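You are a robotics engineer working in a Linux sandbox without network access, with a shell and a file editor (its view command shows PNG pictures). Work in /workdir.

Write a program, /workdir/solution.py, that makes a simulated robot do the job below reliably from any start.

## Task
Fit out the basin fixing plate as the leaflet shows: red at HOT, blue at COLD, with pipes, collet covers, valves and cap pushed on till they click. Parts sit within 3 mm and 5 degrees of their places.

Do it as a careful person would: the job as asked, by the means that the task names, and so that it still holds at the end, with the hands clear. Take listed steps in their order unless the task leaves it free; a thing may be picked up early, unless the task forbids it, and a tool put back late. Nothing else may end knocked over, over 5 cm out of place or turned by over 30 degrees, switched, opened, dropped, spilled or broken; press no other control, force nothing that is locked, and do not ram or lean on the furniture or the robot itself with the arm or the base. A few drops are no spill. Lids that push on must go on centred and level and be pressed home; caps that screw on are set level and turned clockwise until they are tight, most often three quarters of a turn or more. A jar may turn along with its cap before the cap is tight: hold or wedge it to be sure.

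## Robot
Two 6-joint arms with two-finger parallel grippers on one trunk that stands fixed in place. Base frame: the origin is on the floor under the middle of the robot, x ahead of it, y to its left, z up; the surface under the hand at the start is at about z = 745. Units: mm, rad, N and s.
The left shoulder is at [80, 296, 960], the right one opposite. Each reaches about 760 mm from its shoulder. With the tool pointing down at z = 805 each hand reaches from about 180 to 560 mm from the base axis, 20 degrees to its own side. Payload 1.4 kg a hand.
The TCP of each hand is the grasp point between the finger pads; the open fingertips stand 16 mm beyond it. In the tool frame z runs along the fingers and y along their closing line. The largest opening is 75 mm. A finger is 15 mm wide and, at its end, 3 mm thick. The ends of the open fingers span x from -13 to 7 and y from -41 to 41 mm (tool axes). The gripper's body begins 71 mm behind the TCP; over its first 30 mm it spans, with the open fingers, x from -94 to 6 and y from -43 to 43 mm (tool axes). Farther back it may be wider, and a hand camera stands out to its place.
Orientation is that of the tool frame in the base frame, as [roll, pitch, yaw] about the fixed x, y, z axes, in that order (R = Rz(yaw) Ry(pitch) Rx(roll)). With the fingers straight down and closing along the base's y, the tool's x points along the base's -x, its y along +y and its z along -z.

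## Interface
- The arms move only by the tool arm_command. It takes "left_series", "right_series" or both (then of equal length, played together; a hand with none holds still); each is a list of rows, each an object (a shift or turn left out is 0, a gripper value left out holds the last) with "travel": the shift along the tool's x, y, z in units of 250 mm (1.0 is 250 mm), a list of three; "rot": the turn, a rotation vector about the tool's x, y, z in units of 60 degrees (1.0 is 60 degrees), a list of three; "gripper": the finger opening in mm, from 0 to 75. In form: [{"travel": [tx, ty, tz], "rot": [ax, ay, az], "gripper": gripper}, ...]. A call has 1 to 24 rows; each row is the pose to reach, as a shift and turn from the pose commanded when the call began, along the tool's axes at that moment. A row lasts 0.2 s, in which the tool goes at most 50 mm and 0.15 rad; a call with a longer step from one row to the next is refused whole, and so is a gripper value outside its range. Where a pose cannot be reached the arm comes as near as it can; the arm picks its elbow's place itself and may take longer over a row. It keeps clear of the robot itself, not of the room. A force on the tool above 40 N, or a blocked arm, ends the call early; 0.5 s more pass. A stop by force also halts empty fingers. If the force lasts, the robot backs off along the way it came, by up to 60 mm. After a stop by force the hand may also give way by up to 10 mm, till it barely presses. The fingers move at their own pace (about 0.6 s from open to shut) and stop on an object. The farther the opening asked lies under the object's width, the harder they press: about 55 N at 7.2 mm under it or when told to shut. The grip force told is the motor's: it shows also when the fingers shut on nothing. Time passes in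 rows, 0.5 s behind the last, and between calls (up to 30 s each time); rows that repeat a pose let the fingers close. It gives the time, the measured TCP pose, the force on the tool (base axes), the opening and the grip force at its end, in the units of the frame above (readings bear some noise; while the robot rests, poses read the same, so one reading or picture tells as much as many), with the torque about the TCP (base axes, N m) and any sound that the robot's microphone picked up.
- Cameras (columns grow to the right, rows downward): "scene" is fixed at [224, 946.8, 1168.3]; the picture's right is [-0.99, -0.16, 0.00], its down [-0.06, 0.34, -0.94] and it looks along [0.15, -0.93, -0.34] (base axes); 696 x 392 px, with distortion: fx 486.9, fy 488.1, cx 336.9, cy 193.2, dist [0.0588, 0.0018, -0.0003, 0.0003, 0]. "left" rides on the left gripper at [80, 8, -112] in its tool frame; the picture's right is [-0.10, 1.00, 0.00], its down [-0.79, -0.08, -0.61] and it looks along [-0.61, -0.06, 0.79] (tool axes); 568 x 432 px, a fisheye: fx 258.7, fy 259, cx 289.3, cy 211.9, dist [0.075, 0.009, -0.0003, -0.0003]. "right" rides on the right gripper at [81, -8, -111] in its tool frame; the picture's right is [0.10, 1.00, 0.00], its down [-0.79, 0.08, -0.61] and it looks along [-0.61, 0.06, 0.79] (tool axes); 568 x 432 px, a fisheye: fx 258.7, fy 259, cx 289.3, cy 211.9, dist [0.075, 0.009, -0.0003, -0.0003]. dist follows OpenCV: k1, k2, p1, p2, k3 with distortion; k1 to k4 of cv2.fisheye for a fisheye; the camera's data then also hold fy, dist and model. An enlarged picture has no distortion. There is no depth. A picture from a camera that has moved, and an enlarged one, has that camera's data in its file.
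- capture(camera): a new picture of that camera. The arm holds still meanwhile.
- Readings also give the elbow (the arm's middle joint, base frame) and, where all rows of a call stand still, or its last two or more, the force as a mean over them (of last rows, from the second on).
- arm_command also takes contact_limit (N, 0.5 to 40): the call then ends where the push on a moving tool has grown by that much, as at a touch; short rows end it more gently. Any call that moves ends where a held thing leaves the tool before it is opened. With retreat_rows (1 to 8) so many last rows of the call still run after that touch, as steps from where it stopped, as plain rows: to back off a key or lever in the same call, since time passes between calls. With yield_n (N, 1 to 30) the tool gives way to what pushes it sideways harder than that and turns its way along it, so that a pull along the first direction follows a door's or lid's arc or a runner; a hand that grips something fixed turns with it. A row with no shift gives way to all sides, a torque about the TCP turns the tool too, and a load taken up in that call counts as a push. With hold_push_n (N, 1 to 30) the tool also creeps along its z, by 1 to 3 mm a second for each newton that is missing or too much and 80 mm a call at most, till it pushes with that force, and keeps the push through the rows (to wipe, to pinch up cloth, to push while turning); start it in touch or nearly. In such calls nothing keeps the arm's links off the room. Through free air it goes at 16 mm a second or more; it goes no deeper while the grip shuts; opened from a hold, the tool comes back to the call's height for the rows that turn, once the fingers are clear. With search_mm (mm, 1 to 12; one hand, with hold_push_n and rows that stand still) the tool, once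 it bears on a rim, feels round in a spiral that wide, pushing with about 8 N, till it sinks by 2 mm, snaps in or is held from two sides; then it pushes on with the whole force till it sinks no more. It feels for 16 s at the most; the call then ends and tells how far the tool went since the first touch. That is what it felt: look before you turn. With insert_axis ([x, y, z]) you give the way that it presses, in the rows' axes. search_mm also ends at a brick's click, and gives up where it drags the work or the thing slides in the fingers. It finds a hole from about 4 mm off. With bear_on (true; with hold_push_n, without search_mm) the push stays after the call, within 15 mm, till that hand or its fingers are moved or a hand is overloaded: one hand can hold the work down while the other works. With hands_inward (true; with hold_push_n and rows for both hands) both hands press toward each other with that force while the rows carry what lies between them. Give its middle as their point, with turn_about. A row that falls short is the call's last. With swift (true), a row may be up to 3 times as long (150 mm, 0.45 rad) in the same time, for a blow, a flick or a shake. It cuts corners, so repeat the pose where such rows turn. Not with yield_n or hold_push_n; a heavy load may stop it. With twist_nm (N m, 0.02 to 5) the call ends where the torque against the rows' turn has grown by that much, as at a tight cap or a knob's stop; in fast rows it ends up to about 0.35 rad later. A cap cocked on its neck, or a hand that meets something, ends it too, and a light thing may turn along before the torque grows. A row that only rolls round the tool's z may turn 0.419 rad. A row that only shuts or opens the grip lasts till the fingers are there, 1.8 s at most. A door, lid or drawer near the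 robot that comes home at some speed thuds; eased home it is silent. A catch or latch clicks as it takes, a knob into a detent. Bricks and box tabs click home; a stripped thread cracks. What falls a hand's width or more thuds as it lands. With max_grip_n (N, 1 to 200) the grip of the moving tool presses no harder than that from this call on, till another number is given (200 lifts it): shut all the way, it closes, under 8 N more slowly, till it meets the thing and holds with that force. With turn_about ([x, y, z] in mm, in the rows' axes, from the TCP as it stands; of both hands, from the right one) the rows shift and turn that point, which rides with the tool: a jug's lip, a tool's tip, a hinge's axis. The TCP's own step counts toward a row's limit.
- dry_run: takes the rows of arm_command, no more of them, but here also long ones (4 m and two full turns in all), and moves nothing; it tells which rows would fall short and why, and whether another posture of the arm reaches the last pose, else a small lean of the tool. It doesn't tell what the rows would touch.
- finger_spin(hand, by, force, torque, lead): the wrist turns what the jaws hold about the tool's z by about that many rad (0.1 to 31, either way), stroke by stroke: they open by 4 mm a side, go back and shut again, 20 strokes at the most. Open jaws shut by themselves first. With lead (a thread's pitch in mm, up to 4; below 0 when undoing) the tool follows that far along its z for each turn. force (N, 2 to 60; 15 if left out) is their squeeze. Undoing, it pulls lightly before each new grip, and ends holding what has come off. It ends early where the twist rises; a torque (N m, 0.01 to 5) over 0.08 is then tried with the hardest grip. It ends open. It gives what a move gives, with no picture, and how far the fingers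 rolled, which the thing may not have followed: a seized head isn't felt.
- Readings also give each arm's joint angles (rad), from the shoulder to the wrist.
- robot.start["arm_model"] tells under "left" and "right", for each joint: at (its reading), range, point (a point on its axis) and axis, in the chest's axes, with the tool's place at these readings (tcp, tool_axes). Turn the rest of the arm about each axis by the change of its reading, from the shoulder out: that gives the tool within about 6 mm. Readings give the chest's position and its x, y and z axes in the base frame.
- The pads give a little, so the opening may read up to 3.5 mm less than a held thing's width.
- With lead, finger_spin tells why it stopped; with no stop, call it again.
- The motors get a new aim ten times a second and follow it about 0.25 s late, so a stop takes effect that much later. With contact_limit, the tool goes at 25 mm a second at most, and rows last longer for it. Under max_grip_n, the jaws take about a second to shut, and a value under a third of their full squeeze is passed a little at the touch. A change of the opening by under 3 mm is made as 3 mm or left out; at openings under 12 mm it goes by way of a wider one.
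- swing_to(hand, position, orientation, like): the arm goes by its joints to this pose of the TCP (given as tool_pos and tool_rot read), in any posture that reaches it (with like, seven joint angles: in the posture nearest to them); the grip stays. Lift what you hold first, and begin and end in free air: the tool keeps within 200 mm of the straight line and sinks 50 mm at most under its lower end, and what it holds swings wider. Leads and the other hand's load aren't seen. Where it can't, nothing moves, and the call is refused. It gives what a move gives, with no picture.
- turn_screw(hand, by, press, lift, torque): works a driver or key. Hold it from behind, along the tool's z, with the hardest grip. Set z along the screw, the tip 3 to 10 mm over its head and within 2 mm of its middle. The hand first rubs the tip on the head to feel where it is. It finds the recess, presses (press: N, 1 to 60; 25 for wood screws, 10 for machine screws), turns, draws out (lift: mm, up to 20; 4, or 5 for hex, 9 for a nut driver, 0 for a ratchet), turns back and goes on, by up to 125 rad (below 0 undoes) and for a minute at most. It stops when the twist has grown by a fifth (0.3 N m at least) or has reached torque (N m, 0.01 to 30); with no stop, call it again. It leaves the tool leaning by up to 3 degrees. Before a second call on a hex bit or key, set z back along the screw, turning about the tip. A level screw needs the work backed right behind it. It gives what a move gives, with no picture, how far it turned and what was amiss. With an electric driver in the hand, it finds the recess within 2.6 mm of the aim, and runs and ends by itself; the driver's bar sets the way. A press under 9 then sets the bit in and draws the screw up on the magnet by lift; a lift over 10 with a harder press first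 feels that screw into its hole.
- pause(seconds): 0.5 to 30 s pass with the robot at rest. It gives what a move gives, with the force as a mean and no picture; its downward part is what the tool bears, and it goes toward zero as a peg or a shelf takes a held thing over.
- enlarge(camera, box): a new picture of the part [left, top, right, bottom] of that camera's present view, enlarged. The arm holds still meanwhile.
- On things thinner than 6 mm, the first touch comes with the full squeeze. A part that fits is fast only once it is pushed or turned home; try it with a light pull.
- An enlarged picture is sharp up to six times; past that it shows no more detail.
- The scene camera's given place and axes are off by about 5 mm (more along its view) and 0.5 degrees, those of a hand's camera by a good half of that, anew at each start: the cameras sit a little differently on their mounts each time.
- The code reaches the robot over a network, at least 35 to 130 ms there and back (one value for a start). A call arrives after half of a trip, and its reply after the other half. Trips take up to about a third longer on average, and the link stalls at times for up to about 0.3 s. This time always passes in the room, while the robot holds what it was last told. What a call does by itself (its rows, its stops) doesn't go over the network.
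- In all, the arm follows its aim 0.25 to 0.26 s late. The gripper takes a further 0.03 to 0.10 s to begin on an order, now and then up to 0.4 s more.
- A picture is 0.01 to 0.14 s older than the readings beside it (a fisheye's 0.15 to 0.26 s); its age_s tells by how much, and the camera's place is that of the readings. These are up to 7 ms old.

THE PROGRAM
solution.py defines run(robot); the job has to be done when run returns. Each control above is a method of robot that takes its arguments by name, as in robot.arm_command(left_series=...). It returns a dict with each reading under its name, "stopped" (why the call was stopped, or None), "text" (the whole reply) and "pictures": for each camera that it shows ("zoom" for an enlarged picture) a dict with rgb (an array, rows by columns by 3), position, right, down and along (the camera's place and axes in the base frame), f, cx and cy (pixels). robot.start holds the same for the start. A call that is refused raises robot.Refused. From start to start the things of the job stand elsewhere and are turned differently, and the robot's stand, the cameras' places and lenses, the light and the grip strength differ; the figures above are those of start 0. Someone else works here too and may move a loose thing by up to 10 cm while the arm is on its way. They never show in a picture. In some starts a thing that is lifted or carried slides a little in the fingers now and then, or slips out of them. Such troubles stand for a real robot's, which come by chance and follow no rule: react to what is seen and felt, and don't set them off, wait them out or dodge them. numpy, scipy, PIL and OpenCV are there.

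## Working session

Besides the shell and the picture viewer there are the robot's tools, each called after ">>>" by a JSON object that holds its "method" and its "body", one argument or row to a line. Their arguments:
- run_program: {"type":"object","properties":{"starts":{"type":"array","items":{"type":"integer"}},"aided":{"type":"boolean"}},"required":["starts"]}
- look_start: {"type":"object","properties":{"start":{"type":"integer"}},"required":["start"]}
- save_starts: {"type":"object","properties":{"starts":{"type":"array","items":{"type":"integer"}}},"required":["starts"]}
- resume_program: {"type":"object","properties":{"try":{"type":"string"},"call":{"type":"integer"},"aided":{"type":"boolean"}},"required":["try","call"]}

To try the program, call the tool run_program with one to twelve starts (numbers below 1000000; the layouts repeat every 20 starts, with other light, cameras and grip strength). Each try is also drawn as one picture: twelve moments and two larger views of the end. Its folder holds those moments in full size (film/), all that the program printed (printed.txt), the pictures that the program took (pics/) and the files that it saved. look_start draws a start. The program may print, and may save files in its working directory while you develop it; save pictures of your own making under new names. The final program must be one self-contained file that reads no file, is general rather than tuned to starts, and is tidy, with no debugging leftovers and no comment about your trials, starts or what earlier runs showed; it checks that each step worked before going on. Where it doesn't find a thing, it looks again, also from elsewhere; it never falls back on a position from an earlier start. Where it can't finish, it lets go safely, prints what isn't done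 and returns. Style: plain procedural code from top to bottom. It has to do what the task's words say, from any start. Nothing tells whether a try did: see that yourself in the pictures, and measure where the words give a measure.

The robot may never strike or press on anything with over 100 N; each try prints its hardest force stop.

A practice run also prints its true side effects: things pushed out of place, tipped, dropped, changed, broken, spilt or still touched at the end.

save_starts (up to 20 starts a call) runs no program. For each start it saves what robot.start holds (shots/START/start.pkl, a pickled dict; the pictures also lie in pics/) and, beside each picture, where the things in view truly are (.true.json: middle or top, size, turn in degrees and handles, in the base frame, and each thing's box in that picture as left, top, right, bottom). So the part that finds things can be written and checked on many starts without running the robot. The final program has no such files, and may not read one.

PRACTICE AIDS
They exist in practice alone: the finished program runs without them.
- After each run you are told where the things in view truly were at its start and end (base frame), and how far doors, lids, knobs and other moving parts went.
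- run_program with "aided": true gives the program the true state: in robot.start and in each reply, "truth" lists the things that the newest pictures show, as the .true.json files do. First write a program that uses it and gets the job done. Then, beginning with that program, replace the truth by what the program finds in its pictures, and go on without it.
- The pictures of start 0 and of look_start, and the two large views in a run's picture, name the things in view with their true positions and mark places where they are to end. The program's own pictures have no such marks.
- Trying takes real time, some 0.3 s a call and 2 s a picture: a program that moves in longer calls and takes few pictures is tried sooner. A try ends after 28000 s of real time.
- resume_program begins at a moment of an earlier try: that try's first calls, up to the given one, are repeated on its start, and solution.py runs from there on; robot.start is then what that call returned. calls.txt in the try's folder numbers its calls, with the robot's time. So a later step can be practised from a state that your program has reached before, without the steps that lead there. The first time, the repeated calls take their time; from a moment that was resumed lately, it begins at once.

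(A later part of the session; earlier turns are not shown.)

```bash
cd /workdir && cat dev/src/80_skills*
```

```text
# ---------------------------------------------------------------- looking at parts

def look_closely(robot, hand, point, radius):
    """Enlarged pictures from the hand and, across its view, from the scene camera and the other hand unless that is parked."""
    cameras = [hand] + ["scene"] * int(WORLD["scene"]["sure"]) + [OTHER[hand]] * (not is_parked(OTHER[hand]))
    return [snap(robot, camera, point, radius) for camera in cameras]


def look_at_plate(robot, hand, point, radius, part, T):
    """Pictures of a part at the plate, in the frame of the arm's readings, and the move from the work frame to that one."""
    views, patch = look_closely(robot, hand, point, radius), PART["patch"]
    body, at = (patch["body"], patch["pose"]) if patch["fitted"] and part is not patch else (PLATE, WORLD["plate"])
    others = [thing for thing in things(part) if thing[0] is not body] + [(part["body"], T)]
    hold = near_pose(body, at, (0.15, 0.15, 0.15), (1, 1, 0.7))
    fits = [fit_pose(body, at, [view], others, (2, 1.4, 1, 0.7, 0.5, 0.35, 0.3), hold) for view in views]
    shifts = [new @ inverse(at) if found > 0.25 else np.eye(4) for new, found in fits]
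    #D log('  anchor', *[x for (new, found), shift in zip(fits, shifts) for x in (found, apply(shift, point) - point)])
    return [dict(view, T=shifts[0] @ inverse(shift) @ view["T"]) for view, shift in zip(views, shifts)], shifts[0]


def refit(part, views):
    """A part's pose in close views, sought from several starts round where it was seen, and the share of its edges found."""
    body, T, others = part["body"], part["pose"], things(part)
    lean, height = (1, 0.3) if T[2, 2] > 1 - 1e-9 else (8, 3)

    def best_fit(starts):
        fits = [fit_pose(body, start, views, others, (3, 2, 1.4, 1, 0.7),
                         near_rest(part, start, (lean, lean, 15), (8, 8, height)), 200)[0] for start in starts]
        return max(fits, key=lambda fit: edge_evidence(views, body, fit, others))

    around = [shifted(T, (x, y, 0)) for x in range(-16, 17, 4) for y in range(-16, 17, 4)]
    T = best_fit([T] + sorted(around, key=lambda start: edge_evidence(views[:1], body, start, [], 1.5))[-3:])
    if part["kind"] in RINGS and (lean > 1 or fit_pose(body, T, views, others, (0.4,))[1] < 0.5):
        lean, height, middle = 8, 3, apply(T, body["middle"])
        level = nudged(T, np.r_[spin_of(aligned(T[:3, 2], Z)), 0, 0, 0], middle)
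        T = best_fit([T, level] + [nudged(level, np.r_[turn(Z, yaw)[:3, 0] * tilt, 0, 0, 0], middle)
                                   for tilt in (0.35, 0.7) for yaw in range(0, 360, 45)])
    return best_variant(part, T, views, others, (lean, lean, 10), (5, 5, height))


def confirm(robot, hand, part):
    """Takes a close look at a part; tells whether it still lies about where it was seen, and notes just where."""
    body, point = part["body"], apply(part["pose"], part["body"]["middle"])
    views = [snap(robot, hand, point, body["radius"] + 22)]
    #D dump('confirm_%d' % _ST['n'], dict(views=views, name=part['name'], pose=part['pose']))
    T, found = refit(part, views)
    colours = colour_match(views, body, T)[0]
    #D log('  confirm', part['name'], found, colours, show(T), 'moved', np.array(apart(T, part['pose']))); jpgs('confirm', views, [(body, T)])
    seen_anew = any(np.linalg.norm(point - place) < 8 for place in part["missed"])
    if found < 0.3 or colours < 0.25 and not (seen_anew and found > 0.5):
        part["missed"].append(point)
        return False
    if part["kind"] not in ("valve", "patch"):
        T = pose(T[:3, 3], aligned(part["pose"][:3, 2], T[:3, 2]) @ part["pose"][:3, :3])
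    part["pose"] = laid_flat(part, T)
    return True


def outward(hand, point):
    return heading(point - apply(WORLD["base"], (60, 300 * SIDE[hand], 0)))


def is_free(hand, q):
    return ease(q) > 0.1 and room(hand, q, 75, in_the_way(hand)) > 24


def viewpoints(hand, point):
    """Postures from which the hand's camera shows a point from well above and from different sides."""
    result = []
    for swing, aside in ((0, 0), (35, 80), (-35, -80)):
        tools = [pose(point + 60 * Z, tool_axes(outward(hand, point) + swing, tilt)) @ pose((-25, aside, -80))
                 for tilt in (-10, 10, 30, 50)]
        result += [q for q in (motor_angles(hand, T) for T in tools) if is_free(hand, q)][:1]
    return result


def watch(robot, hand):
    """Brings the other hand to where its camera shows most of the part in this one, and of what lies below that."""
    other, body, T = OTHER[hand], ARM[hand]["part"]["body"], held_pose(hand)
    middle, corners = apply(T, body["middle"]), apply(T, skin(body, 15))
    points, arm = np.vstack([corners, corners - 100 * Z]), arm_shapes(hand, ARM[hand]["q"])

    def shown(at):
        view = dict(ARM[other]["lens"], T=at @ ARM[other]["mount"])
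        return (in_picture(view, project(view, points)) & ~hidden(points, view["T"][:3, 3], arm + fingers(at, 75))).mean()

    tools = [pose(middle, tool_axes(outward(other, middle) + swing, tilt)) @ pose((out, 0, -170))
             for tilt in (20, 30, 40, 50) for swing in (0, 20, -20, 40, -40, 60, -60) for out in (10, 50)]
    tools = [at for at in tools if is_free(other, motor_angles(other, at))]
    if tools:
        #D log('  watch', len(tools), shown(max(tools, key=shown)), angle(max(tools, key=shown)[:3, 2], -Z), heading(max(tools, key=shown)[:3, 2]))
        travel(robot, other, max(tools, key=shown), grip=75)


def look_from(robot, hand, postures):
    """Pictures from those of the postures that are free."""
    views = []
    park(robot, OTHER[hand])
    for q in postures:
        if room(hand, q, 75, in_the_way(hand)) > 20:
            travel(robot, hand, q, grip=75)
            views.append(snap(robot, hand))
    return views


def board_move(views, least):
    """How the board has slid on the bench, if the views show the plate's ends more than least (mm) out of place; else None."""
    plate, found = fit_pose(PLATE, WORLD["plate"], views, things()[1:])
    plate = plate if found > 0.33 else find_plate(views)
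    if plate is None:
        return None
    move = plate @ inverse(WORLD["plate"])
    move, ends = pose(move[:3, 3] * (1, 1, 0)) @ turn(Z, heading(move[:3, 0])), np.array([PITCH * Y, -PITCH * Y])
    #D log('  board move', found, apply(move, ends)[0] - ends[0], apply(move, ends)[1] - ends[1])
    return move if np.linalg.norm(apply(move, ends) - ends, axis=1).max() > least else None


def follow_board(robot):
    """Looks round with both hands. If the board has moved, lays the work frame on it again and finds the loose parts anew."""
    views = [view for hand in SIDE for view in look_from(robot, hand, look_postures(hand, (0, 0, 60)))]
    move = board_move(views, 3.5)
    if move is None:
        return
    back, loose = inverse(move), [part for part in PART.values() if not part["fitted"]]
    WORLD.update(base=back @ WORLD["base"], leaflet=[(body, back @ T) for body, T in WORLD["leaflet"]])
    WORLD["scene"]["T"] = back @ WORLD["scene"]["T"]
    for part in loose:
        lose_sight_of(part)
    spot_all(loose, [placed(view) for view in views])
    raise Trouble("the board has been moved")


def search(robot, part):
    """Finds a part anew: first round where it last was, then with both hands all over the bench.

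    After each search in vain, the next one looks from other places.
    """
    lose_sight_of(part)
    aside = 30 * turn(Z, 137 * part["sought"])[:3, 0] * bool(part["sought"])
    views, near = [], None if part["last"] is None else apply(part["last"], part["body"]["middle"]) * (1, 1, 0.3)
    hands = sorted(SIDE, key=lambda hand: 0 if near is None else -SIDE[hand] * apply(inverse(WORLD["base"]), near)[1])
    rounds = [] if near is None else [(hands[0], viewpoints(hands[0], near + 2 * aside))]
    rounds += [(hand, look_postures(hand, shift + aside)[first::2])
               for first, shift in ((0, (0, 0, 40)), (1, (-20, 0, 40))) for hand in hands]
    for hand, postures in rounds:
        views += look_from(robot, hand, postures)
        if views:
            if board_move(views, 6) is not None:
                follow_board(robot)
            #D dump('search_%d' % _ST['n'], dict(views=views, name=part['name'])); save_state('search')
            spot_all([part], views)
        if part["pose"] is not None:
            return
    part["sought"] += 1
    raise Trouble(f"the {part['name']} was not found")


def find_in_hand(hand, views):
    """Notes how the part lies in the fingers now; it may have slid."""
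    arm, at = ARM[hand], tool(hand)
    body, T, flat = arm["part"]["body"], at @ arm["held"], arm["part"]["kind"] == "patch"
    axes = at[:3, :3] if flat else np.c_[np.cross(at[:3, 1], T[:3, 2]), at[:3, 1], T[:3, 2]]

    def fit_from(start):
        hold = near_pose(body, start, (2.5, 6, 2.5) if flat else (1, 6, 6), (4, 2 if flat else 0.7, 4), axes)
        return fit_pose(body, start, views, things(), (3, 2, 1.4, 1, 0.7, 0.5, 0.35, 0.3), hold)

    swings, downs = (range(-12, 13, 4), range(-4, 17, 4)) if flat else (range(-40, 41, 8), range(-8, 5, 4))
    slides = [nudged(T, np.r_[np.radians(swing) * axes[:, 1], axes @ (out, 0, down)], apply(at, TIP * Z))
              for swing in swings for out in range(-8, 9, 4) for down in downs]
    starts = [T] + sorted(slides, key=lambda start: edge_evidence(views, body, start, [], 1.2))[-2:]
    fits = [fit_from(start) for start in starts]
    new, found = max(fits, key=lambda fit: fit[1] - 0.002 * sum(apart(fit[0], T)))
    #D log('  in hand', [round(float(f[1]), 2) for f in fits], 'shift', axes.T @ (new[:3, 3] - T[:3, 3]), 'turn', axes.T @ np.degrees(spin_of(new[:3, :3] @ T[:3, :3].T)))
    if found < 0.25:
        raise Trouble(f"the {arm['part']['name']} is not as expected in the fingers")
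    arm["held"] = inverse(at) @ new
    #D jpgs('inhand', views, [(body, new)])


def look_in_hand(robot, hand):
    body = ARM[hand]["part"]["body"]
    find_in_hand(hand, look_closely(robot, hand, apply(held_pose(hand), body["middle"]), body["radius"] + 15))


def find_seat(part, goal, views, shift, carried):
    """The seat as these views show it, by the pipe that the part goes on or else by the plate; None if they do not show it."""
    below = [other for other in PART.values() if other["kind"] in ("pipe", "waste") and other["fitted"]
             and other["seat"][1, 3] == part["seat"][1, 3] and part["kind"] != "patch"]
    body, T, lean = (below[0]["body"], below[0]["pose"], 0.5) if below else (PLATE, WORLD["plate"], 0.15)
    others = [(other, shift @ at) for other, at in things() if other is not body] + [carried]
    hold = near_pose(body, shift @ T, (lean, lean, 0.15), (1, 1, 0.7))
    new, found = fit_pose(body, shift @ T, views, others, (1.4, 1, 0.7, 0.5, 0.35, 0.3), hold)
    #D log('  seat', found, show(new), 'moved', new[:3, 3] - (shift @ T)[:3, 3]); jpgs('hover', views, [(body, new), carried])
    if found < 0.17:
        return None
    if not below:
        return new @ inverse(T) @ goal
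    return pose(apply(new, (goal[2, 3] - FLOOR) * Z), aligned(goal[:3, 2], new[:3, 2]) @ goal[:3, :3])


def is_home(robot, hand, part):
    """Looks where a part has come to lie, if need be from more sides, and tells whether that is its seat."""
    body, start, seat = part["body"], laid_flat(part, part["pose"]), seat_of(part)
    point, views = apply(start, body["middle"]), []
    for q in [None] + viewpoints(hand, point):
        if q is not None:
            travel(robot, hand, q)
        more, shift = look_at_plate(robot, hand, point, max(body["radius"] + 15, 55), part, start)
        back = inverse(shift)
        views += [dict(view, T=back @ view["T"], hand=[(piece, back @ at) for piece, at in view["hand"]]) for view in more]
        hold = near_pose(body, start, (2, 2, 5), (1.5, 1.5, 3))
        T, found = fit_pose(body, start, views, things(part), (3, 2, 1.4, 1, 0.7, 0.5, 0.35, 0.3), hold)
        local = inverse(seat) @ T
        twist = (heading(local[:3, 0]) + 90) % 180 - 90 if part["kind"] == "patch" else heading(local[:3, 0])
        #D log('  home?', part['name'], found, show(local), 'twist', twist); jpgs('home', views[-2:], [(body, T)] + things(part)[:1] + things(part)[4 + len(WORLD['leaflet']):])
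        seated = np.linalg.norm(apply(T - seat, body["middle"] * Z)) < 2.5 and angle(local[:3, 2], Z) < 4
        if found > 0.25 and seated and (abs(twist) < 4 or part["kind"] not in ("valve", "patch")):
            part["pose"] = seat @ pose((0, 0, 0) if part["kind"] in CLICKING else (*local[:2, 3], 0)) @ turn(Z, twist)
            return True
    part["pose"] = laid_flat(part, T)
    if found <= 0.25:
        lose_sight_of(part)
    return False


# ---------------------------------------------------------------- handling parts

TRIALS = [(0, 0), (0, 0), (0, 0), (1.2, 0), (-1.2, 0), (0, 1.2), (0, -1.2), (0, 0)]


def park(robot, hand):
    if not is_parked(hand):
        travel(robot, hand, ARM[hand]["parked"])


def shut_on(robot, hand, part):
    """Shuts the fingers; tells whether they then stand as wide as the part is."""
    send(robot, hand, [ARM[hand]["aim"]], grip=0, max_grip_n=PATCH_SQUEEZE if part["kind"] == "patch" else 200)
    return -5 < ARM[hand]["opening"] - WIDTH[part["kind"]] < 2.5


def as_gripped(part, held):
    """A part's pose in the tool's axes once the fingers have drawn it between their faces."""
    axis = held[:3, 2]
    wanted = np.sign(axis[1]) * Y if part["kind"] == "patch" else unit(axis * (1, 0, 1))
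    held = nudged(held, np.r_[spin_of(aligned(axis, wanted)), 0, 0, 0], TIP * Z)
    return shifted(held, -apply(held, 6 * Z)[1] * Y)


def take(robot, hand, part, grasp):
    """Grips a part. Returns False, with the hand empty, if the part lies otherwise than was planned for."""
    arm, planned = ARM[hand], reach_pose(part, part["pose"], grasp)
    park(robot, OTHER[hand])
    travel(robot, hand, planned @ pose(-STAND_OFF * Z), grip=opening_for(part, True))
    if not confirm(robot, hand, part):
        lose_sight_of(part)
        return False
    target = reach_pose(part, part["pose"], grasp)
    if max(apart(planned, target)) > 15 or grip_room(hand, part, part["pose"], grasp, True, things(part)) < -1.75 * LEEWAY:
        return False
    tips = apply(target, TIP * Z)
    glide(robot, hand, target @ pose(-16 * Z))
    settle(robot, hand, target @ pose(-16 * Z), tips - 16 * target[:3, 2], 2.5, 2.5, 3, tries=3)
    glide(robot, hand, shifted(target, 0.7 * Z), pace=4)
    settle(robot, hand, target, tips, 1.3, 0.8, 2, tries=6)
    held = inverse(tool(hand)) @ part["pose"]
    #D log('  at grasp', (inverse(target) @ tool(hand) @ pose(TIP * Z))[:3, 3] - TIP * Z, apart(target, tool(hand))[1], arm['force'])
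    if np.linalg.norm(apply(tool(hand), TIP * Z) - tips) > 4.5:
        let_go(robot, hand, opening_for(part, True))
        raise Trouble(f"the fingers do not get round the {part['name']}")
    if is_low_patch(part, part["pose"]):
        glide(robot, hand, tipped(part["pose"], grasp, 1) @ grasp, pace=3, free=False)
        held = inverse(grasp)
    if not shut_on(robot, hand, part):
        #D log('  bad grip', arm['opening'])
        let_go(robot, hand, opening_for(part, True))
        raise Trouble(f"the fingers missed the {part['name']}")
    arm.update(part=part, held=as_gripped(part, held), load=WEIGHT[part["kind"]])
    lose_sight_of(part)
    #D status('gripped', hand)
    return True


def let_go(robot, hand, opening):
    """Opens the fingers and draws them back; a part that they held is taken to stay where it is."""
    arm = ARM[hand]
    if arm["part"]:
        arm["part"]["pose"] = held_pose(hand)
    arm.update(part=None, held=None, load=0.0)
    send(robot, hand, [arm["aim"]], grip=opening)
    glide(robot, hand, tool(hand) @ pose(-STAND_OFF * Z), pace=6, free=False)
    regain_aim(robot, hand)


def lift(robot, hand):
    glide(robot, hand, shifted(tool(hand), rise_for(ARM[hand]["part"], held_pose(hand)) * Z), pace=6, free=False)
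    #D status('lifted', hand)


def carry_over(robot, hand, goal):
    """Brings the part in the hand above its goal."""
    travel(robot, hand, shifted(goal, rise_for(ARM[hand]["part"], goal) * Z) @ inverse(ARM[hand]["held"]))


def hand_over(robot, hand, grasp):
    """The other hand takes the patch from this one."""
    giver, other = ARM[hand], OTHER[hand]
    part = giver["part"]
    watch(robot, hand)
    look_in_hand(robot, hand)
    target = held_pose(hand) @ grasp
    travel(robot, other, target @ pose(-STAND_OFF * Z), grip=50)
    glide(robot, other, target, pace=5)
    settle(robot, other, target, target[:3, 3], 2, 2, 1.5, tries=5)
    held = inverse(tool(other)) @ held_pose(hand)
    if not shut_on(robot, other, part):
        let_go(robot, other, 50)
        raise Trouble("the second hand missed the patch")
    ARM[other].update(part=part, held=as_gripped(part, held), load=giver["load"])
    giver.update(part=None, held=None, load=0.0)
    follow(robot, other, [posture(other)], free=False)
    follow(robot, hand, [posture(hand)], grip=50, free=False)
    let_go(robot, hand, 50)
    #D status('handed', other)
    park(robot, hand)


def set_down(robot, hand, goal):
    """Puts the part in the hand down on the board or the bench."""
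    arm = ARM[hand]
    part = arm["part"]
    middle = apply(goal, part["body"]["middle"])
    above = shifted(goal, 4 * Z) @ inverse(arm["held"])
    glide(robot, hand, above, pace=6)
    settle(robot, hand, above, middle + 4 * Z, 4, 1.5, 1, tries=5)
    for _ in range(3):
        gap = lowest(part["body"], held_pose(hand)) - lowest(part["body"], goal)
        if gap > 0.3:
            glide(robot, hand, shifted(tool(hand), -(gap + 1) * Z), pace=2, free=False)
    #D status('set down', hand)
    let_go(robot, hand, opening_for(part, True))
    part["pose"] = shifted(goal, (apply(part["pose"], part["body"]["middle"]) - middle) * (1, 1, 0))


def press(robot, hand, forces, depth=-np.inf):
    """Pushes the held part straight down with each force (N) in turn, till it clicks or sinks to a depth; then eases off."""
    arm, clicks = ARM[hand], heard(*CLICKS)
    middle = arm["trail"].mean(0)
    easy = arm["q"] + middle
    for force in forces:
        aim = chain(hand, easy + give(hand, posture(hand), -force * Z, arm["held"][:3, 3]))[1]
        done = send(robot, hand, [between(arm["aim"], aim, share) for share in (0.33, 0.66, 1, 1, 1, 1)])
        #D status('press %d' % force, hand)
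        if heard(*CLICKS) > clicks or held_pose(hand)[2, 3] < depth or not done:
            break
    send(robot, hand, [between(arm["aim"], chain(hand, arm["q"] + middle)[1], share) for share in (0.33, 0.66, 1, 1, 1)])
    #D status('eased', hand)
    check_grip(hand)


def is_over(robot, hand, mouth, point):
    """Looks whether the foot of the part in the hand is in line with a mouth, however it has swung in the fingers."""
    arm = ARM[hand]
    part, held = arm["part"], arm["held"]
    find_in_hand(hand, look_at_plate(robot, hand, point, max(part["body"]["radius"] + 15, 55), part, held_pose(hand))[0])
    off = held_pose(hand)[:3, 3] - mouth
    #D log('  over?', off)
    if np.hypot(*off[:2]) > 3.5 or off[2] > -3.5:
        return False
    arm["held"] = held
    return True


def thread(robot, hand, goal, entry, hover):
    """Starts the part in the hand into or over what it meets with its foot at that height; returns its seat as seen."""
    arm = ARM[hand]
    part, up = arm["part"], entry - goal[2, 3]
    body, degrees = part["body"], 0.5 if part["kind"] == "patch" else 2.0
    for trial, offset in enumerate(TRIALS):
        above = goal @ pose((up + hover) * Z)
        glide(robot, hand, above @ inverse(arm["held"]), pace=5, free=not trial)
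        settle(robot, hand, above @ inverse(arm["held"]), above[:3, 3], 2, 2, degrees, tries=4)
        point = apply(goal, (up + body["middle"][2]) * Z)
        if (part["kind"] == "patch" or trial > 1) and is_parked(OTHER[hand]):
            watch(robot, hand)
        views, shift = look_at_plate(robot, hand, point, max(body["radius"] + 15, 55), part, held_pose(hand))
        find_in_hand(hand, views)
        if angle(held_pose(hand)[:3, 2], goal[:3, 2]) > 6:
            if grip_room(hand, part, goal, inverse(arm["held"]), False, things()) < -1.75 * LEEWAY:
                raise Trouble(f"the {part['name']} has swung too far in the fingers")
            continue
        seat = find_seat(part, goal, views, shift, (body, held_pose(hand)))
        if seat is None:
            continue
        mouth = apply(seat, up * Z)
        slope = motion_matrix(hand, posture(hand), mouth)[3:, 1]
        start = mouth + 3.5 * slope / slope[2] + (*offset, 0)
        settle(robot, hand, pose(start, seat[:3, :3]) @ inverse(arm["held"]), start, 0.55, 1.5, degrees)
        #D log('  settled', held_pose(hand)[:3, 3] - start, angle(held_pose(hand)[:3, 2], Z))
        if angle(held_pose(hand)[:3, 2], seat[:3, 2]) > 5 or np.linalg.norm(held_pose(hand)[:3, 3] - start) > 8:
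            raise Trouble(f"the {part['name']} cannot be held upright over its seat")
        stroke(robot, hand, mouth[2] - 8 - held_pose(hand)[2, 3])
        #D log('  stroke', trial, held_pose(hand)[:3, 3] - mouth); status('stroke', hand)
        if held_pose(hand)[2, 3] > mouth[2] - 5:
            press(robot, hand, [3, 6, 9], mouth[2] - 5.5)
        went = held_pose(hand)[:3, 3] - mouth
        if went[2] < -5 and (np.hypot(*went[:2]) < 3.5 or is_over(robot, hand, mouth, point)):
            return seat
        glide(robot, hand, shifted(tool(hand), (hover - went[2]) * Z), pace=4, free=False)
    raise Trouble(f"the {part['name']} does not go on")


def slide_down(robot, hand, seat):
    """Lowers the part in the hand by short steps, so that it is not wedged where it catches; returns its height over the seat."""
    arm, stalls = ARM[hand], 0
    slack = 3.5 if arm["part"]["kind"] in CLICKING else 1

    def height():
        return held_pose(hand)[2, 3] - seat[2, 3]

    while stalls < 4:
        aim = height() - 17 if height() > 24 else -1
        glide(robot, hand, seat @ pose(aim * Z) @ inverse(arm["held"]), pace=4, free=False)
        #D status('down', hand)
        if height() < slack:
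            break
        if aim < 0 or height() > aim + 7:
            stalls += 1
            press(robot, hand, [6])
    return height()


def push_home(robot, hand, seat):
    """Slides the part in the hand down to its seat, presses it home and lets go."""
    part, clicks, pops = ARM[hand]["part"], heard(*CLICKS), heard("pop")
    park(robot, OTHER[hand])
    if slide_down(robot, hand, seat) < 24 and part["kind"] in CLICKING and heard(*CLICKS) == clicks:
        press(robot, hand, [10, 16, 22, 28, 34])
    let_go(robot, hand, opening_for(part, False))
    part["clicked"] = (part["clicked"] or heard(*CLICKS) > clicks) and heard("pop") == pops
```

```bash
cd /workdir && cat dev/src/90_job* dev/src/35_kit* dev/src/30_models*
```

```text
# ---------------------------------------------------------------- the job

def put_aside(robot, hand, avoid=NOWHERE):
    """Sets the part in the hand down on a free spot; on its seat's axis it just lets go."""
    part = ARM[hand]["part"]
    if on_its_axis(part, held_pose(hand)):
        return let_go(robot, hand, opening_for(part, False))
    stroke(robot, hand, 25)
    goal = plan_lay_down(hand, avoid)
    carry_over(robot, hand, goal)
    set_down(robot, hand, goal)


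def put_straight_down(robot, hand):
    """Lowers the part in the hand to whatever is below it, and lets go."""
    arm = ARM[hand]
    points = apply(tool(hand), np.vstack([apply(arm["held"], arm["part"]["skin"]), hand_skin(hand, arm["opening"])]))
    drop = next((down for down in range(0, 500, 2) if clearance(points - down * Z, things()).min() < 2), 0)
    glide(robot, hand, shifted(tool(hand), -drop * Z), free=False)
    let_go(robot, hand, opening_for(arm["part"], True))


def move_aside(robot, part, hand, grasp, avoid):
    """Takes a part as it lies and puts it on a free spot, away from the points to avoid."""
    if take(robot, hand, part, grasp):
        lift(robot, hand)
        look_in_hand(robot, hand)
        put_aside(robot, hand, avoid)
    search(robot, part)


def make_room(robot, part):
    """Where no grip leads to a part's seat, moves that part or else a loose one that is in the hand's way.

    If neither can be done, the next try makes do with smaller margins round the hand.
    """
    grip = plan_pick_up(part, things(part)) if part["kind"] != "patch" else None
    if grip:
        return move_aside(robot, part, *grip, part["pose"][None, :3, 3])
    loose = [other for other in PART.values()
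             if other is not part and other["kind"] != "patch" and not other["fitted"] and other["pose"] is not None]
    grip = plan_leg(part, things(part, *loose)) or plan_pick_up(part, things(part, *loose))
    if grip:
        hand, grasp = grip[:2]
        at = reach_pose(part, part["pose"], grasp)
        way = np.vstack([apply(at @ pose(-back * Z), PALM_SKIN[hand]) for back in (-70, 0, STAND_OFF)])
        spares = [grip_room(hand, part, part["pose"], grasp, True, [(other["body"], other["pose"])]) for other in loose]
        for other in [loose[k] for k in np.argsort(spares) if spares[k] < 0]:
            grip = plan_pick_up(other, things(other))
            if grip:
                return move_aside(robot, other, *grip, way[way[:, 2] < 90])
    part["margin_cut"] = min(part["margin_cut"] + 1, 3)
    raise Trouble(f"no grip was found for the {part['name']}")


def advance(robot, part):
    """Takes a part one leg of its way to its seat."""
    if part["pose"] is None:
        search(robot, part)
    leg = plan_leg(part, things(part))
    if leg is None:
        return make_room(robot, part)
    hand, grasp, goal, *onward = leg
    started = on_its_axis(part, part["pose"])
    if not take(robot, hand, part, grasp):
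        return
    if started:
        now = held_pose(hand)
        seat = goal if part["kind"] in ("valve", "patch") else pose(goal[:3, 3], aligned(now[:3, 2], Z) @ now[:3, :3])
    else:
        lift(robot, hand)
        if onward:
            travel(robot, hand, goal @ inverse(ARM[hand]["held"]))
            hand_over(robot, hand, onward[0])
            hand, goal = OTHER[hand], onward[1]
        carry_over(robot, hand, goal)
        if not on_its_axis(part, goal):
            look_in_hand(robot, hand)
            return set_down(robot, hand, goal)
        #D save_state('over ' + part['name'])
        seat = thread(robot, hand, goal, part["entry"], HOVER)
        if part["kind"] == "patch":
            seat = thread(robot, hand, goal, PIN_TOP, 5)
    push_home(robot, hand, seat)
    part["fitted"] = is_home(robot, hand, part) and (part["clicked"] or part["kind"] not in CLICKING)


def recover(robot):
    """After a trouble, empties the hands and parks them."""
    for hand, arm in sorted(ARM.items(), key=lambda item: item[1]["part"] is not None):
        for put_down in (put_aside, put_aside, put_aside, put_straight_down):
            try:
                if arm["part"]:
                    put_down(robot, hand)
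                park(robot, hand)
                break
            except (Trouble, robot.Refused) as trouble:
                print(f"While clearing the {hand} hand: {trouble}.")
                send(robot, hand, [shifted(arm["aim"], 25 * Z)] * 3)


def fit_part(robot, part):
    """Works at a part till it is seen in its seat and, if it is one that clicks, has been heard to."""
    for _ in range(16):
        if part["fitted"] or part["broken"] or any(arm["part"] for arm in ARM.values()):
            break
        try:
            #D save_state(part['name'])
            advance(robot, part)
        except (Trouble, robot.Refused) as trouble:
            print(f"Trying again: {trouble}.")
            part["mishaps"] += [tool(hand) for hand in SIDE if not is_parked(hand)]
            recover(robot)
            lose_sight_of(part)
    if not part["fitted"]:
        raise Trouble(f"the {part['name']} could not be fitted")


def run(robot):
    wake(robot)
    list_parts()
    try:
        survey(robot)
        for part in PART.values():
            fit_part(robot, part)
            #D log('====', part['name'], part['fitted'])
    except (Trouble, robot.Refused) as trouble:
        print(f"Stopped: {trouble}.")
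    recover(robot)
    missing = [part["name"] for part in PART.values() if not part["fitted"]]
    print("Not fitted: " + ", ".join(missing) + "." if missing else "All parts are fitted.")

# In the leaflet's order: name, kind, colour, place across the plate, height of the part's foot when it is home,
# and the height at which the foot meets what it goes into or over.
KIT = [("red pipe", "pipe", "red", PITCH, FLOOR, BRASS_TOP),
       ("blue pipe", "pipe", "blue", -PITCH, FLOOR, BRASS_TOP),
       ("red collet cover", "cover", "red", PITCH, BRASS_TOP, PIPE_TOP),
       ("blue collet cover", "cover", "blue", -PITCH, BRASS_TOP, PIPE_TOP),
       ("waste pipe", "waste", "grey", 0, FLOOR, WASTE_TOP),
       ("patch", "patch", "green", 0, BLOCK_TOP, PIPE_TOP),
       ("hot rose", "rose", "chrome", PITCH, PATCH_TOP, PIPE_TOP),
       ("cold rose", "rose", "chrome", -PITCH, PATCH_TOP, PIPE_TOP),
       ("collar", "collar", "white", 0, PATCH_TOP, WASTE_PIPE_TOP),
       ("red valve", "valve", "red", PITCH, PIPE_TOP - 20, PIPE_TOP),
       ("blue valve", "valve", "blue", -PITCH, PIPE_TOP - 20, PIPE_TOP),
       ("cap", "cap", "orange", 0, WASTE_PIPE_TOP - 16, WASTE_PIPE_TOP)]
RINGS = ("cover", "rose", "collar", "cap")
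CLICKING = ("pipe", "cover", "waste", "valve", "cap")
CLICKS = ("snap", "click")
# The patch is brittle and is held with no more than this force (N).
PATCH_SQUEEZE = 22
# Across the grip (mm), the heights of grips above the foot (mm) and the weight (N).
WIDTH = dict(pipe=15, cover=30, waste=32, patch=12, rose=50, collar=56, valve=33.4, cap=41)
GRIP_HEIGHTS = dict(pipe=(66, 50, 25), cover=(0,), waste=(70, 52, 34, 16), rose=(0,), collar=(0,), valve=(54,), cap=(11,))
WEIGHT = dict(pipe=0.1, cover=0.05, waste=0.2, patch=2.0, rose=0.2, collar=0.15, valve=1.0, cap=0.1)


def list_parts():
    for name, kind, colour, across, home, entry in KIT:
        body = part_shape(kind, colour)
        PART[name] = dict(name=name, kind=kind, body=body, skin=skin(body, 4), seat=pose((0, across, home)), entry=entry,
                          pose=None, last=None, sought=0, missed=[], mishaps=[], margin_cut=0,
                          clicked=False, broken=False, fitted=False)


def seat_of(part):
    return WORLD["plate"] @ part["seat"]


def on_its_axis(part, T):
    """Whether a part at T is in or over what it is to go in or over."""
    local = inverse(seat_of(part)) @ T
    return np.hypot(*local[:2, 3]) < 8 and local[2, 2] > 0.97 and -6 < local[2, 3] < part["entry"] - part["seat"][2, 3] - 1


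def lose_sight_of(part):
    """Forgets a part's pose, but for where to look for it first."""
    if part["pose"] is not None:
        part.update(last=part["pose"], pose=None)


def furniture():
    return [(PLATE, WORLD["plate"]), (BOARD, np.eye(4)), (BENCH_TOP, np.eye(4)), (PLINTH, WORLD["base"]), *WORLD["leaflet"]]


def things(*without):
    """The furniture and all parts whose place is known, but for the given ones."""
    return furniture() + [(part["body"], part["pose"]) for part in PART.values()
                          if part["pose"] is not None and not any(part is other for other in without)]


# ---------------------------------------------------------------- the kit and the hand
# The work frame has its origin on the board's top under the middle of the plate,
# x away from the labels, y toward HOT and z up. A part's z is its axis, from its foot.

BENCH = -12.0
CUP_FLOOR = 2.5
RAIL_TOP = 16.0
PITCH = 70.0
FLOOR = 28.0
BRASS_TOP = 50.0
WASTE_TOP = 56.0
BLOCK_TOP = 64.0
PIN_TOP = 83.0
PATCH_TOP = BLOCK_TOP + 12
PIPE_TOP = FLOOR + 95
WASTE_PIPE_TOP = FLOOR + 85


def plate_shape():
    pieces = [box((-70, 70), (-130, 130), (0, 12), "wood"), box((-40, 45), (-102.5, 102.5), (12, 14), "grey"),
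              tube(17.8, 21, 14, WASTE_TOP, "grey"), band(21, [27.5]),
              rod(15, 18, 70, "grey", pose((0, 0, 30)) @ turn(Y, 90))]
    for side, colour in ((1, "red"), (-1, "blue")):
        socket = pose((0, side * PITCH, 0))
        inlet = socket @ pose((0, 0, 24)) @ turn(Y, 90)
        pieces += [box((-47.8, 47.8), (side * 106.3, side * 129.7), (12, BLOCK_TOP), "wood"),
                   tube(0.5, 3.5, BLOCK_TOP, PIN_TOP, "grey", pose((0, side * 118, 0)), shoulder=2.3),
                   tube(9.4, 14, 14, BRASS_TOP, "brass", socket), band(14, [27.5], socket),
                   rod(10, 12, 36, "brass", inlet), rod(7.5, 36, 70, colour, inlet),
                   box((-65, -47), (side * 48, side * 92), (11, 12.1), colour)]
    return shape(pieces)


def board_shape():
    pieces = [box((-160, 120), (-440, 440), (BENCH, 0), "wood"), tube(16.8, 22, 0, 15.5, "wood", pose((50, -265, 0)))]
    pieces += [tube(8.5, 13.3, 0, 22, "wood", pose((x, y, 0))) for x, y in ((-50, 190), (65, -190))]
    pieces += [tube(0.5, 6.8, 0, 15.5, "wood", pose((x, y, 0)), shoulder=1.5) for x, y in ((-115, 270), (-40, -335))]
    pieces += [box((25, 95), (y - 6, y + 6), (0, RAIL_TOP), "wood") for y in (210, 370)]
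    for sx in (1, -1):
        for sy in (1, -1):
            pieces += [box((sx * 71, sx * 79.5), (sy * 107, sy * 131), (0, 9), "wood"),
                       box((sx * 46, sx * 79.5), (sy * 131, sy * 139.5), (0, 9), "wood")]
    return shape(pieces)


def valve_shape(colour):
    outlet = pose((0, 0, 29.5)) @ turn(Y, -90)
    return shape([tube(8, 13, 0, 42, "chrome", shoulder=3), band(13, [20.3]), rod(4, 42, 47, "chrome"),
                  lathe([(0, 47), (15.5, 47), (16.7, 48.2), (16.7, 60), (13.7, 63), (0, 63)], colour),
                  rod(6.5, 11, 29, "chrome", outlet), rod(8.5, 20, 25.3, "chrome", outlet)])


def patch_shape():
    holes = [hole(r, 0, 12, pose((0, y, 0))) for r, y in ((18.5, 0), (10, PITCH), (10, -PITCH), (4.3, 118), (4.3, -118))]
    return shape([box((-45, 45), (-130, 130), (0, 12), "green")] + holes)


def part_shape(kind, colour):
    if kind == "valve":
        return valve_shape(colour)
    if kind == "patch":
        return patch_shape()
    return shape({"pipe": [tube(5.4, 7.5, 0, 95, colour, foot=0.9, shoulder=0.9), band(7.5, [22, 24.5])],
                  "waste": [tube(13.6, 16, 0, 85, colour, foot=0.9, shoulder=0.9), band(16, [28, 30.6])],
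                  "cover": [tube(8.2, 15, 0, 10, colour, shoulder=1.5)],
                  "rose": [tube(8.5, 25, 0, 12, colour, shoulder=3.5)],
                  "collar": [tube(16.8, 28, 0, 11, colour, shoulder=2.5)],
                  "cap": [lathe([(16.5, 1), (16.5, 0), (20.5, 0), (20.5, 18.2), (19, 20), (0, 20)], colour)]}[kind])


FINGER_SECTIONS = [(-71, -94, 7, 0, 22.5), (-58, -94, 7, 0, 22.5), (-50, -68, 7, 0, 22.5), (-35, -47, 7, 0, 17),
                   (-10, -28, 7, 0, 6.8), (10, -12, 7, 0, 3.8), (16, -7, 5.5, 0, 2.8)]


def finger_shape(side):
    """A finger in the tool's axes, with its gripping face at y = 0."""
    levels = [(z, x0, x1, *sorted((side * y0, side * y1))) for z, x0, x1, y0, y1 in FINGER_SECTIONS]
    return shape([slabs(levels[a:b], "black") for a, b in ((0, 3), (2, 4), (3, 5), (4, 7))])


def palm_shape(side):
    """The gripper's body, wrist and camera in the tool's axes."""
    wrist = pose((-44, 0, 0))
    return shape([box((-84, 7.5), (-43, 43), (-91, -70), "black"), rod(30, -200, -91, "black", wrist, 12),
                  box((-88, -60), (-16, 16), (-115, -91), "black"), box((-125, -60), (-32, 32), (-200, -125), "black"),
                  box((-20, 75), (side * 8 - 8, side * 8 + 8), (-134, -116), "black"),
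                  rod(17, -30, 2, "black", pose((80, side * 8, -112)) @ turn(Y, -37.6), 8)])


def thinned(points, spacing):
    return points[np.unique((points / spacing).round(), axis=0, return_index=True)[1]]


def skin(body, spacing):
    """Points spread over the faces of a shape's hulls, and more closely along its edges."""
    points = []
    for hull in body["hulls"]:
        for a, b, c in hull["corners"][ConvexHull(hull["corners"]).simplices]:
            n = int(max(np.linalg.norm(b - a), np.linalg.norm(c - a), np.linalg.norm(c - b)) / spacing * 2) + 1
            u, v = np.triu_indices(n + 1)
            points.append(a + np.outer(u / n, b - a) + np.outer(1 - v / n, c - a))
    edges = thinned(np.vstack([body["corners"], body["points"][body["sharp"]]]), 0.6 * spacing)
    return np.unique(np.vstack([edges, thinned(np.vstack([edges] + points), spacing)]), axis=0)


PLATE = plate_shape()
BOARD = board_shape()
BENCH_TOP = shape([box((-600, 600), (-900, 900), (BENCH - 60, BENCH), "wood")])
GROUND = [(solid(BOARD["hulls"][:1]), np.eye(4)), (BENCH_TOP, np.eye(4))]
PLINTH = shape([box((-200, 168), (-500, 500), (700, 895), "black")])
FINGERS = {side: finger_shape(side) for side in (1, -1)}
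LINKS = [shape([rod(radius, -30, length + 30, "black", sides=8)]) for radius, length in ((48, 264), (42, 252), (35, 74))]
SIDE = {"left": 1, "right": -1}
OTHER = {"left": "right", "right": "left"}
PALM = {hand: palm_shape(side) for hand, side in SIDE.items()}
```

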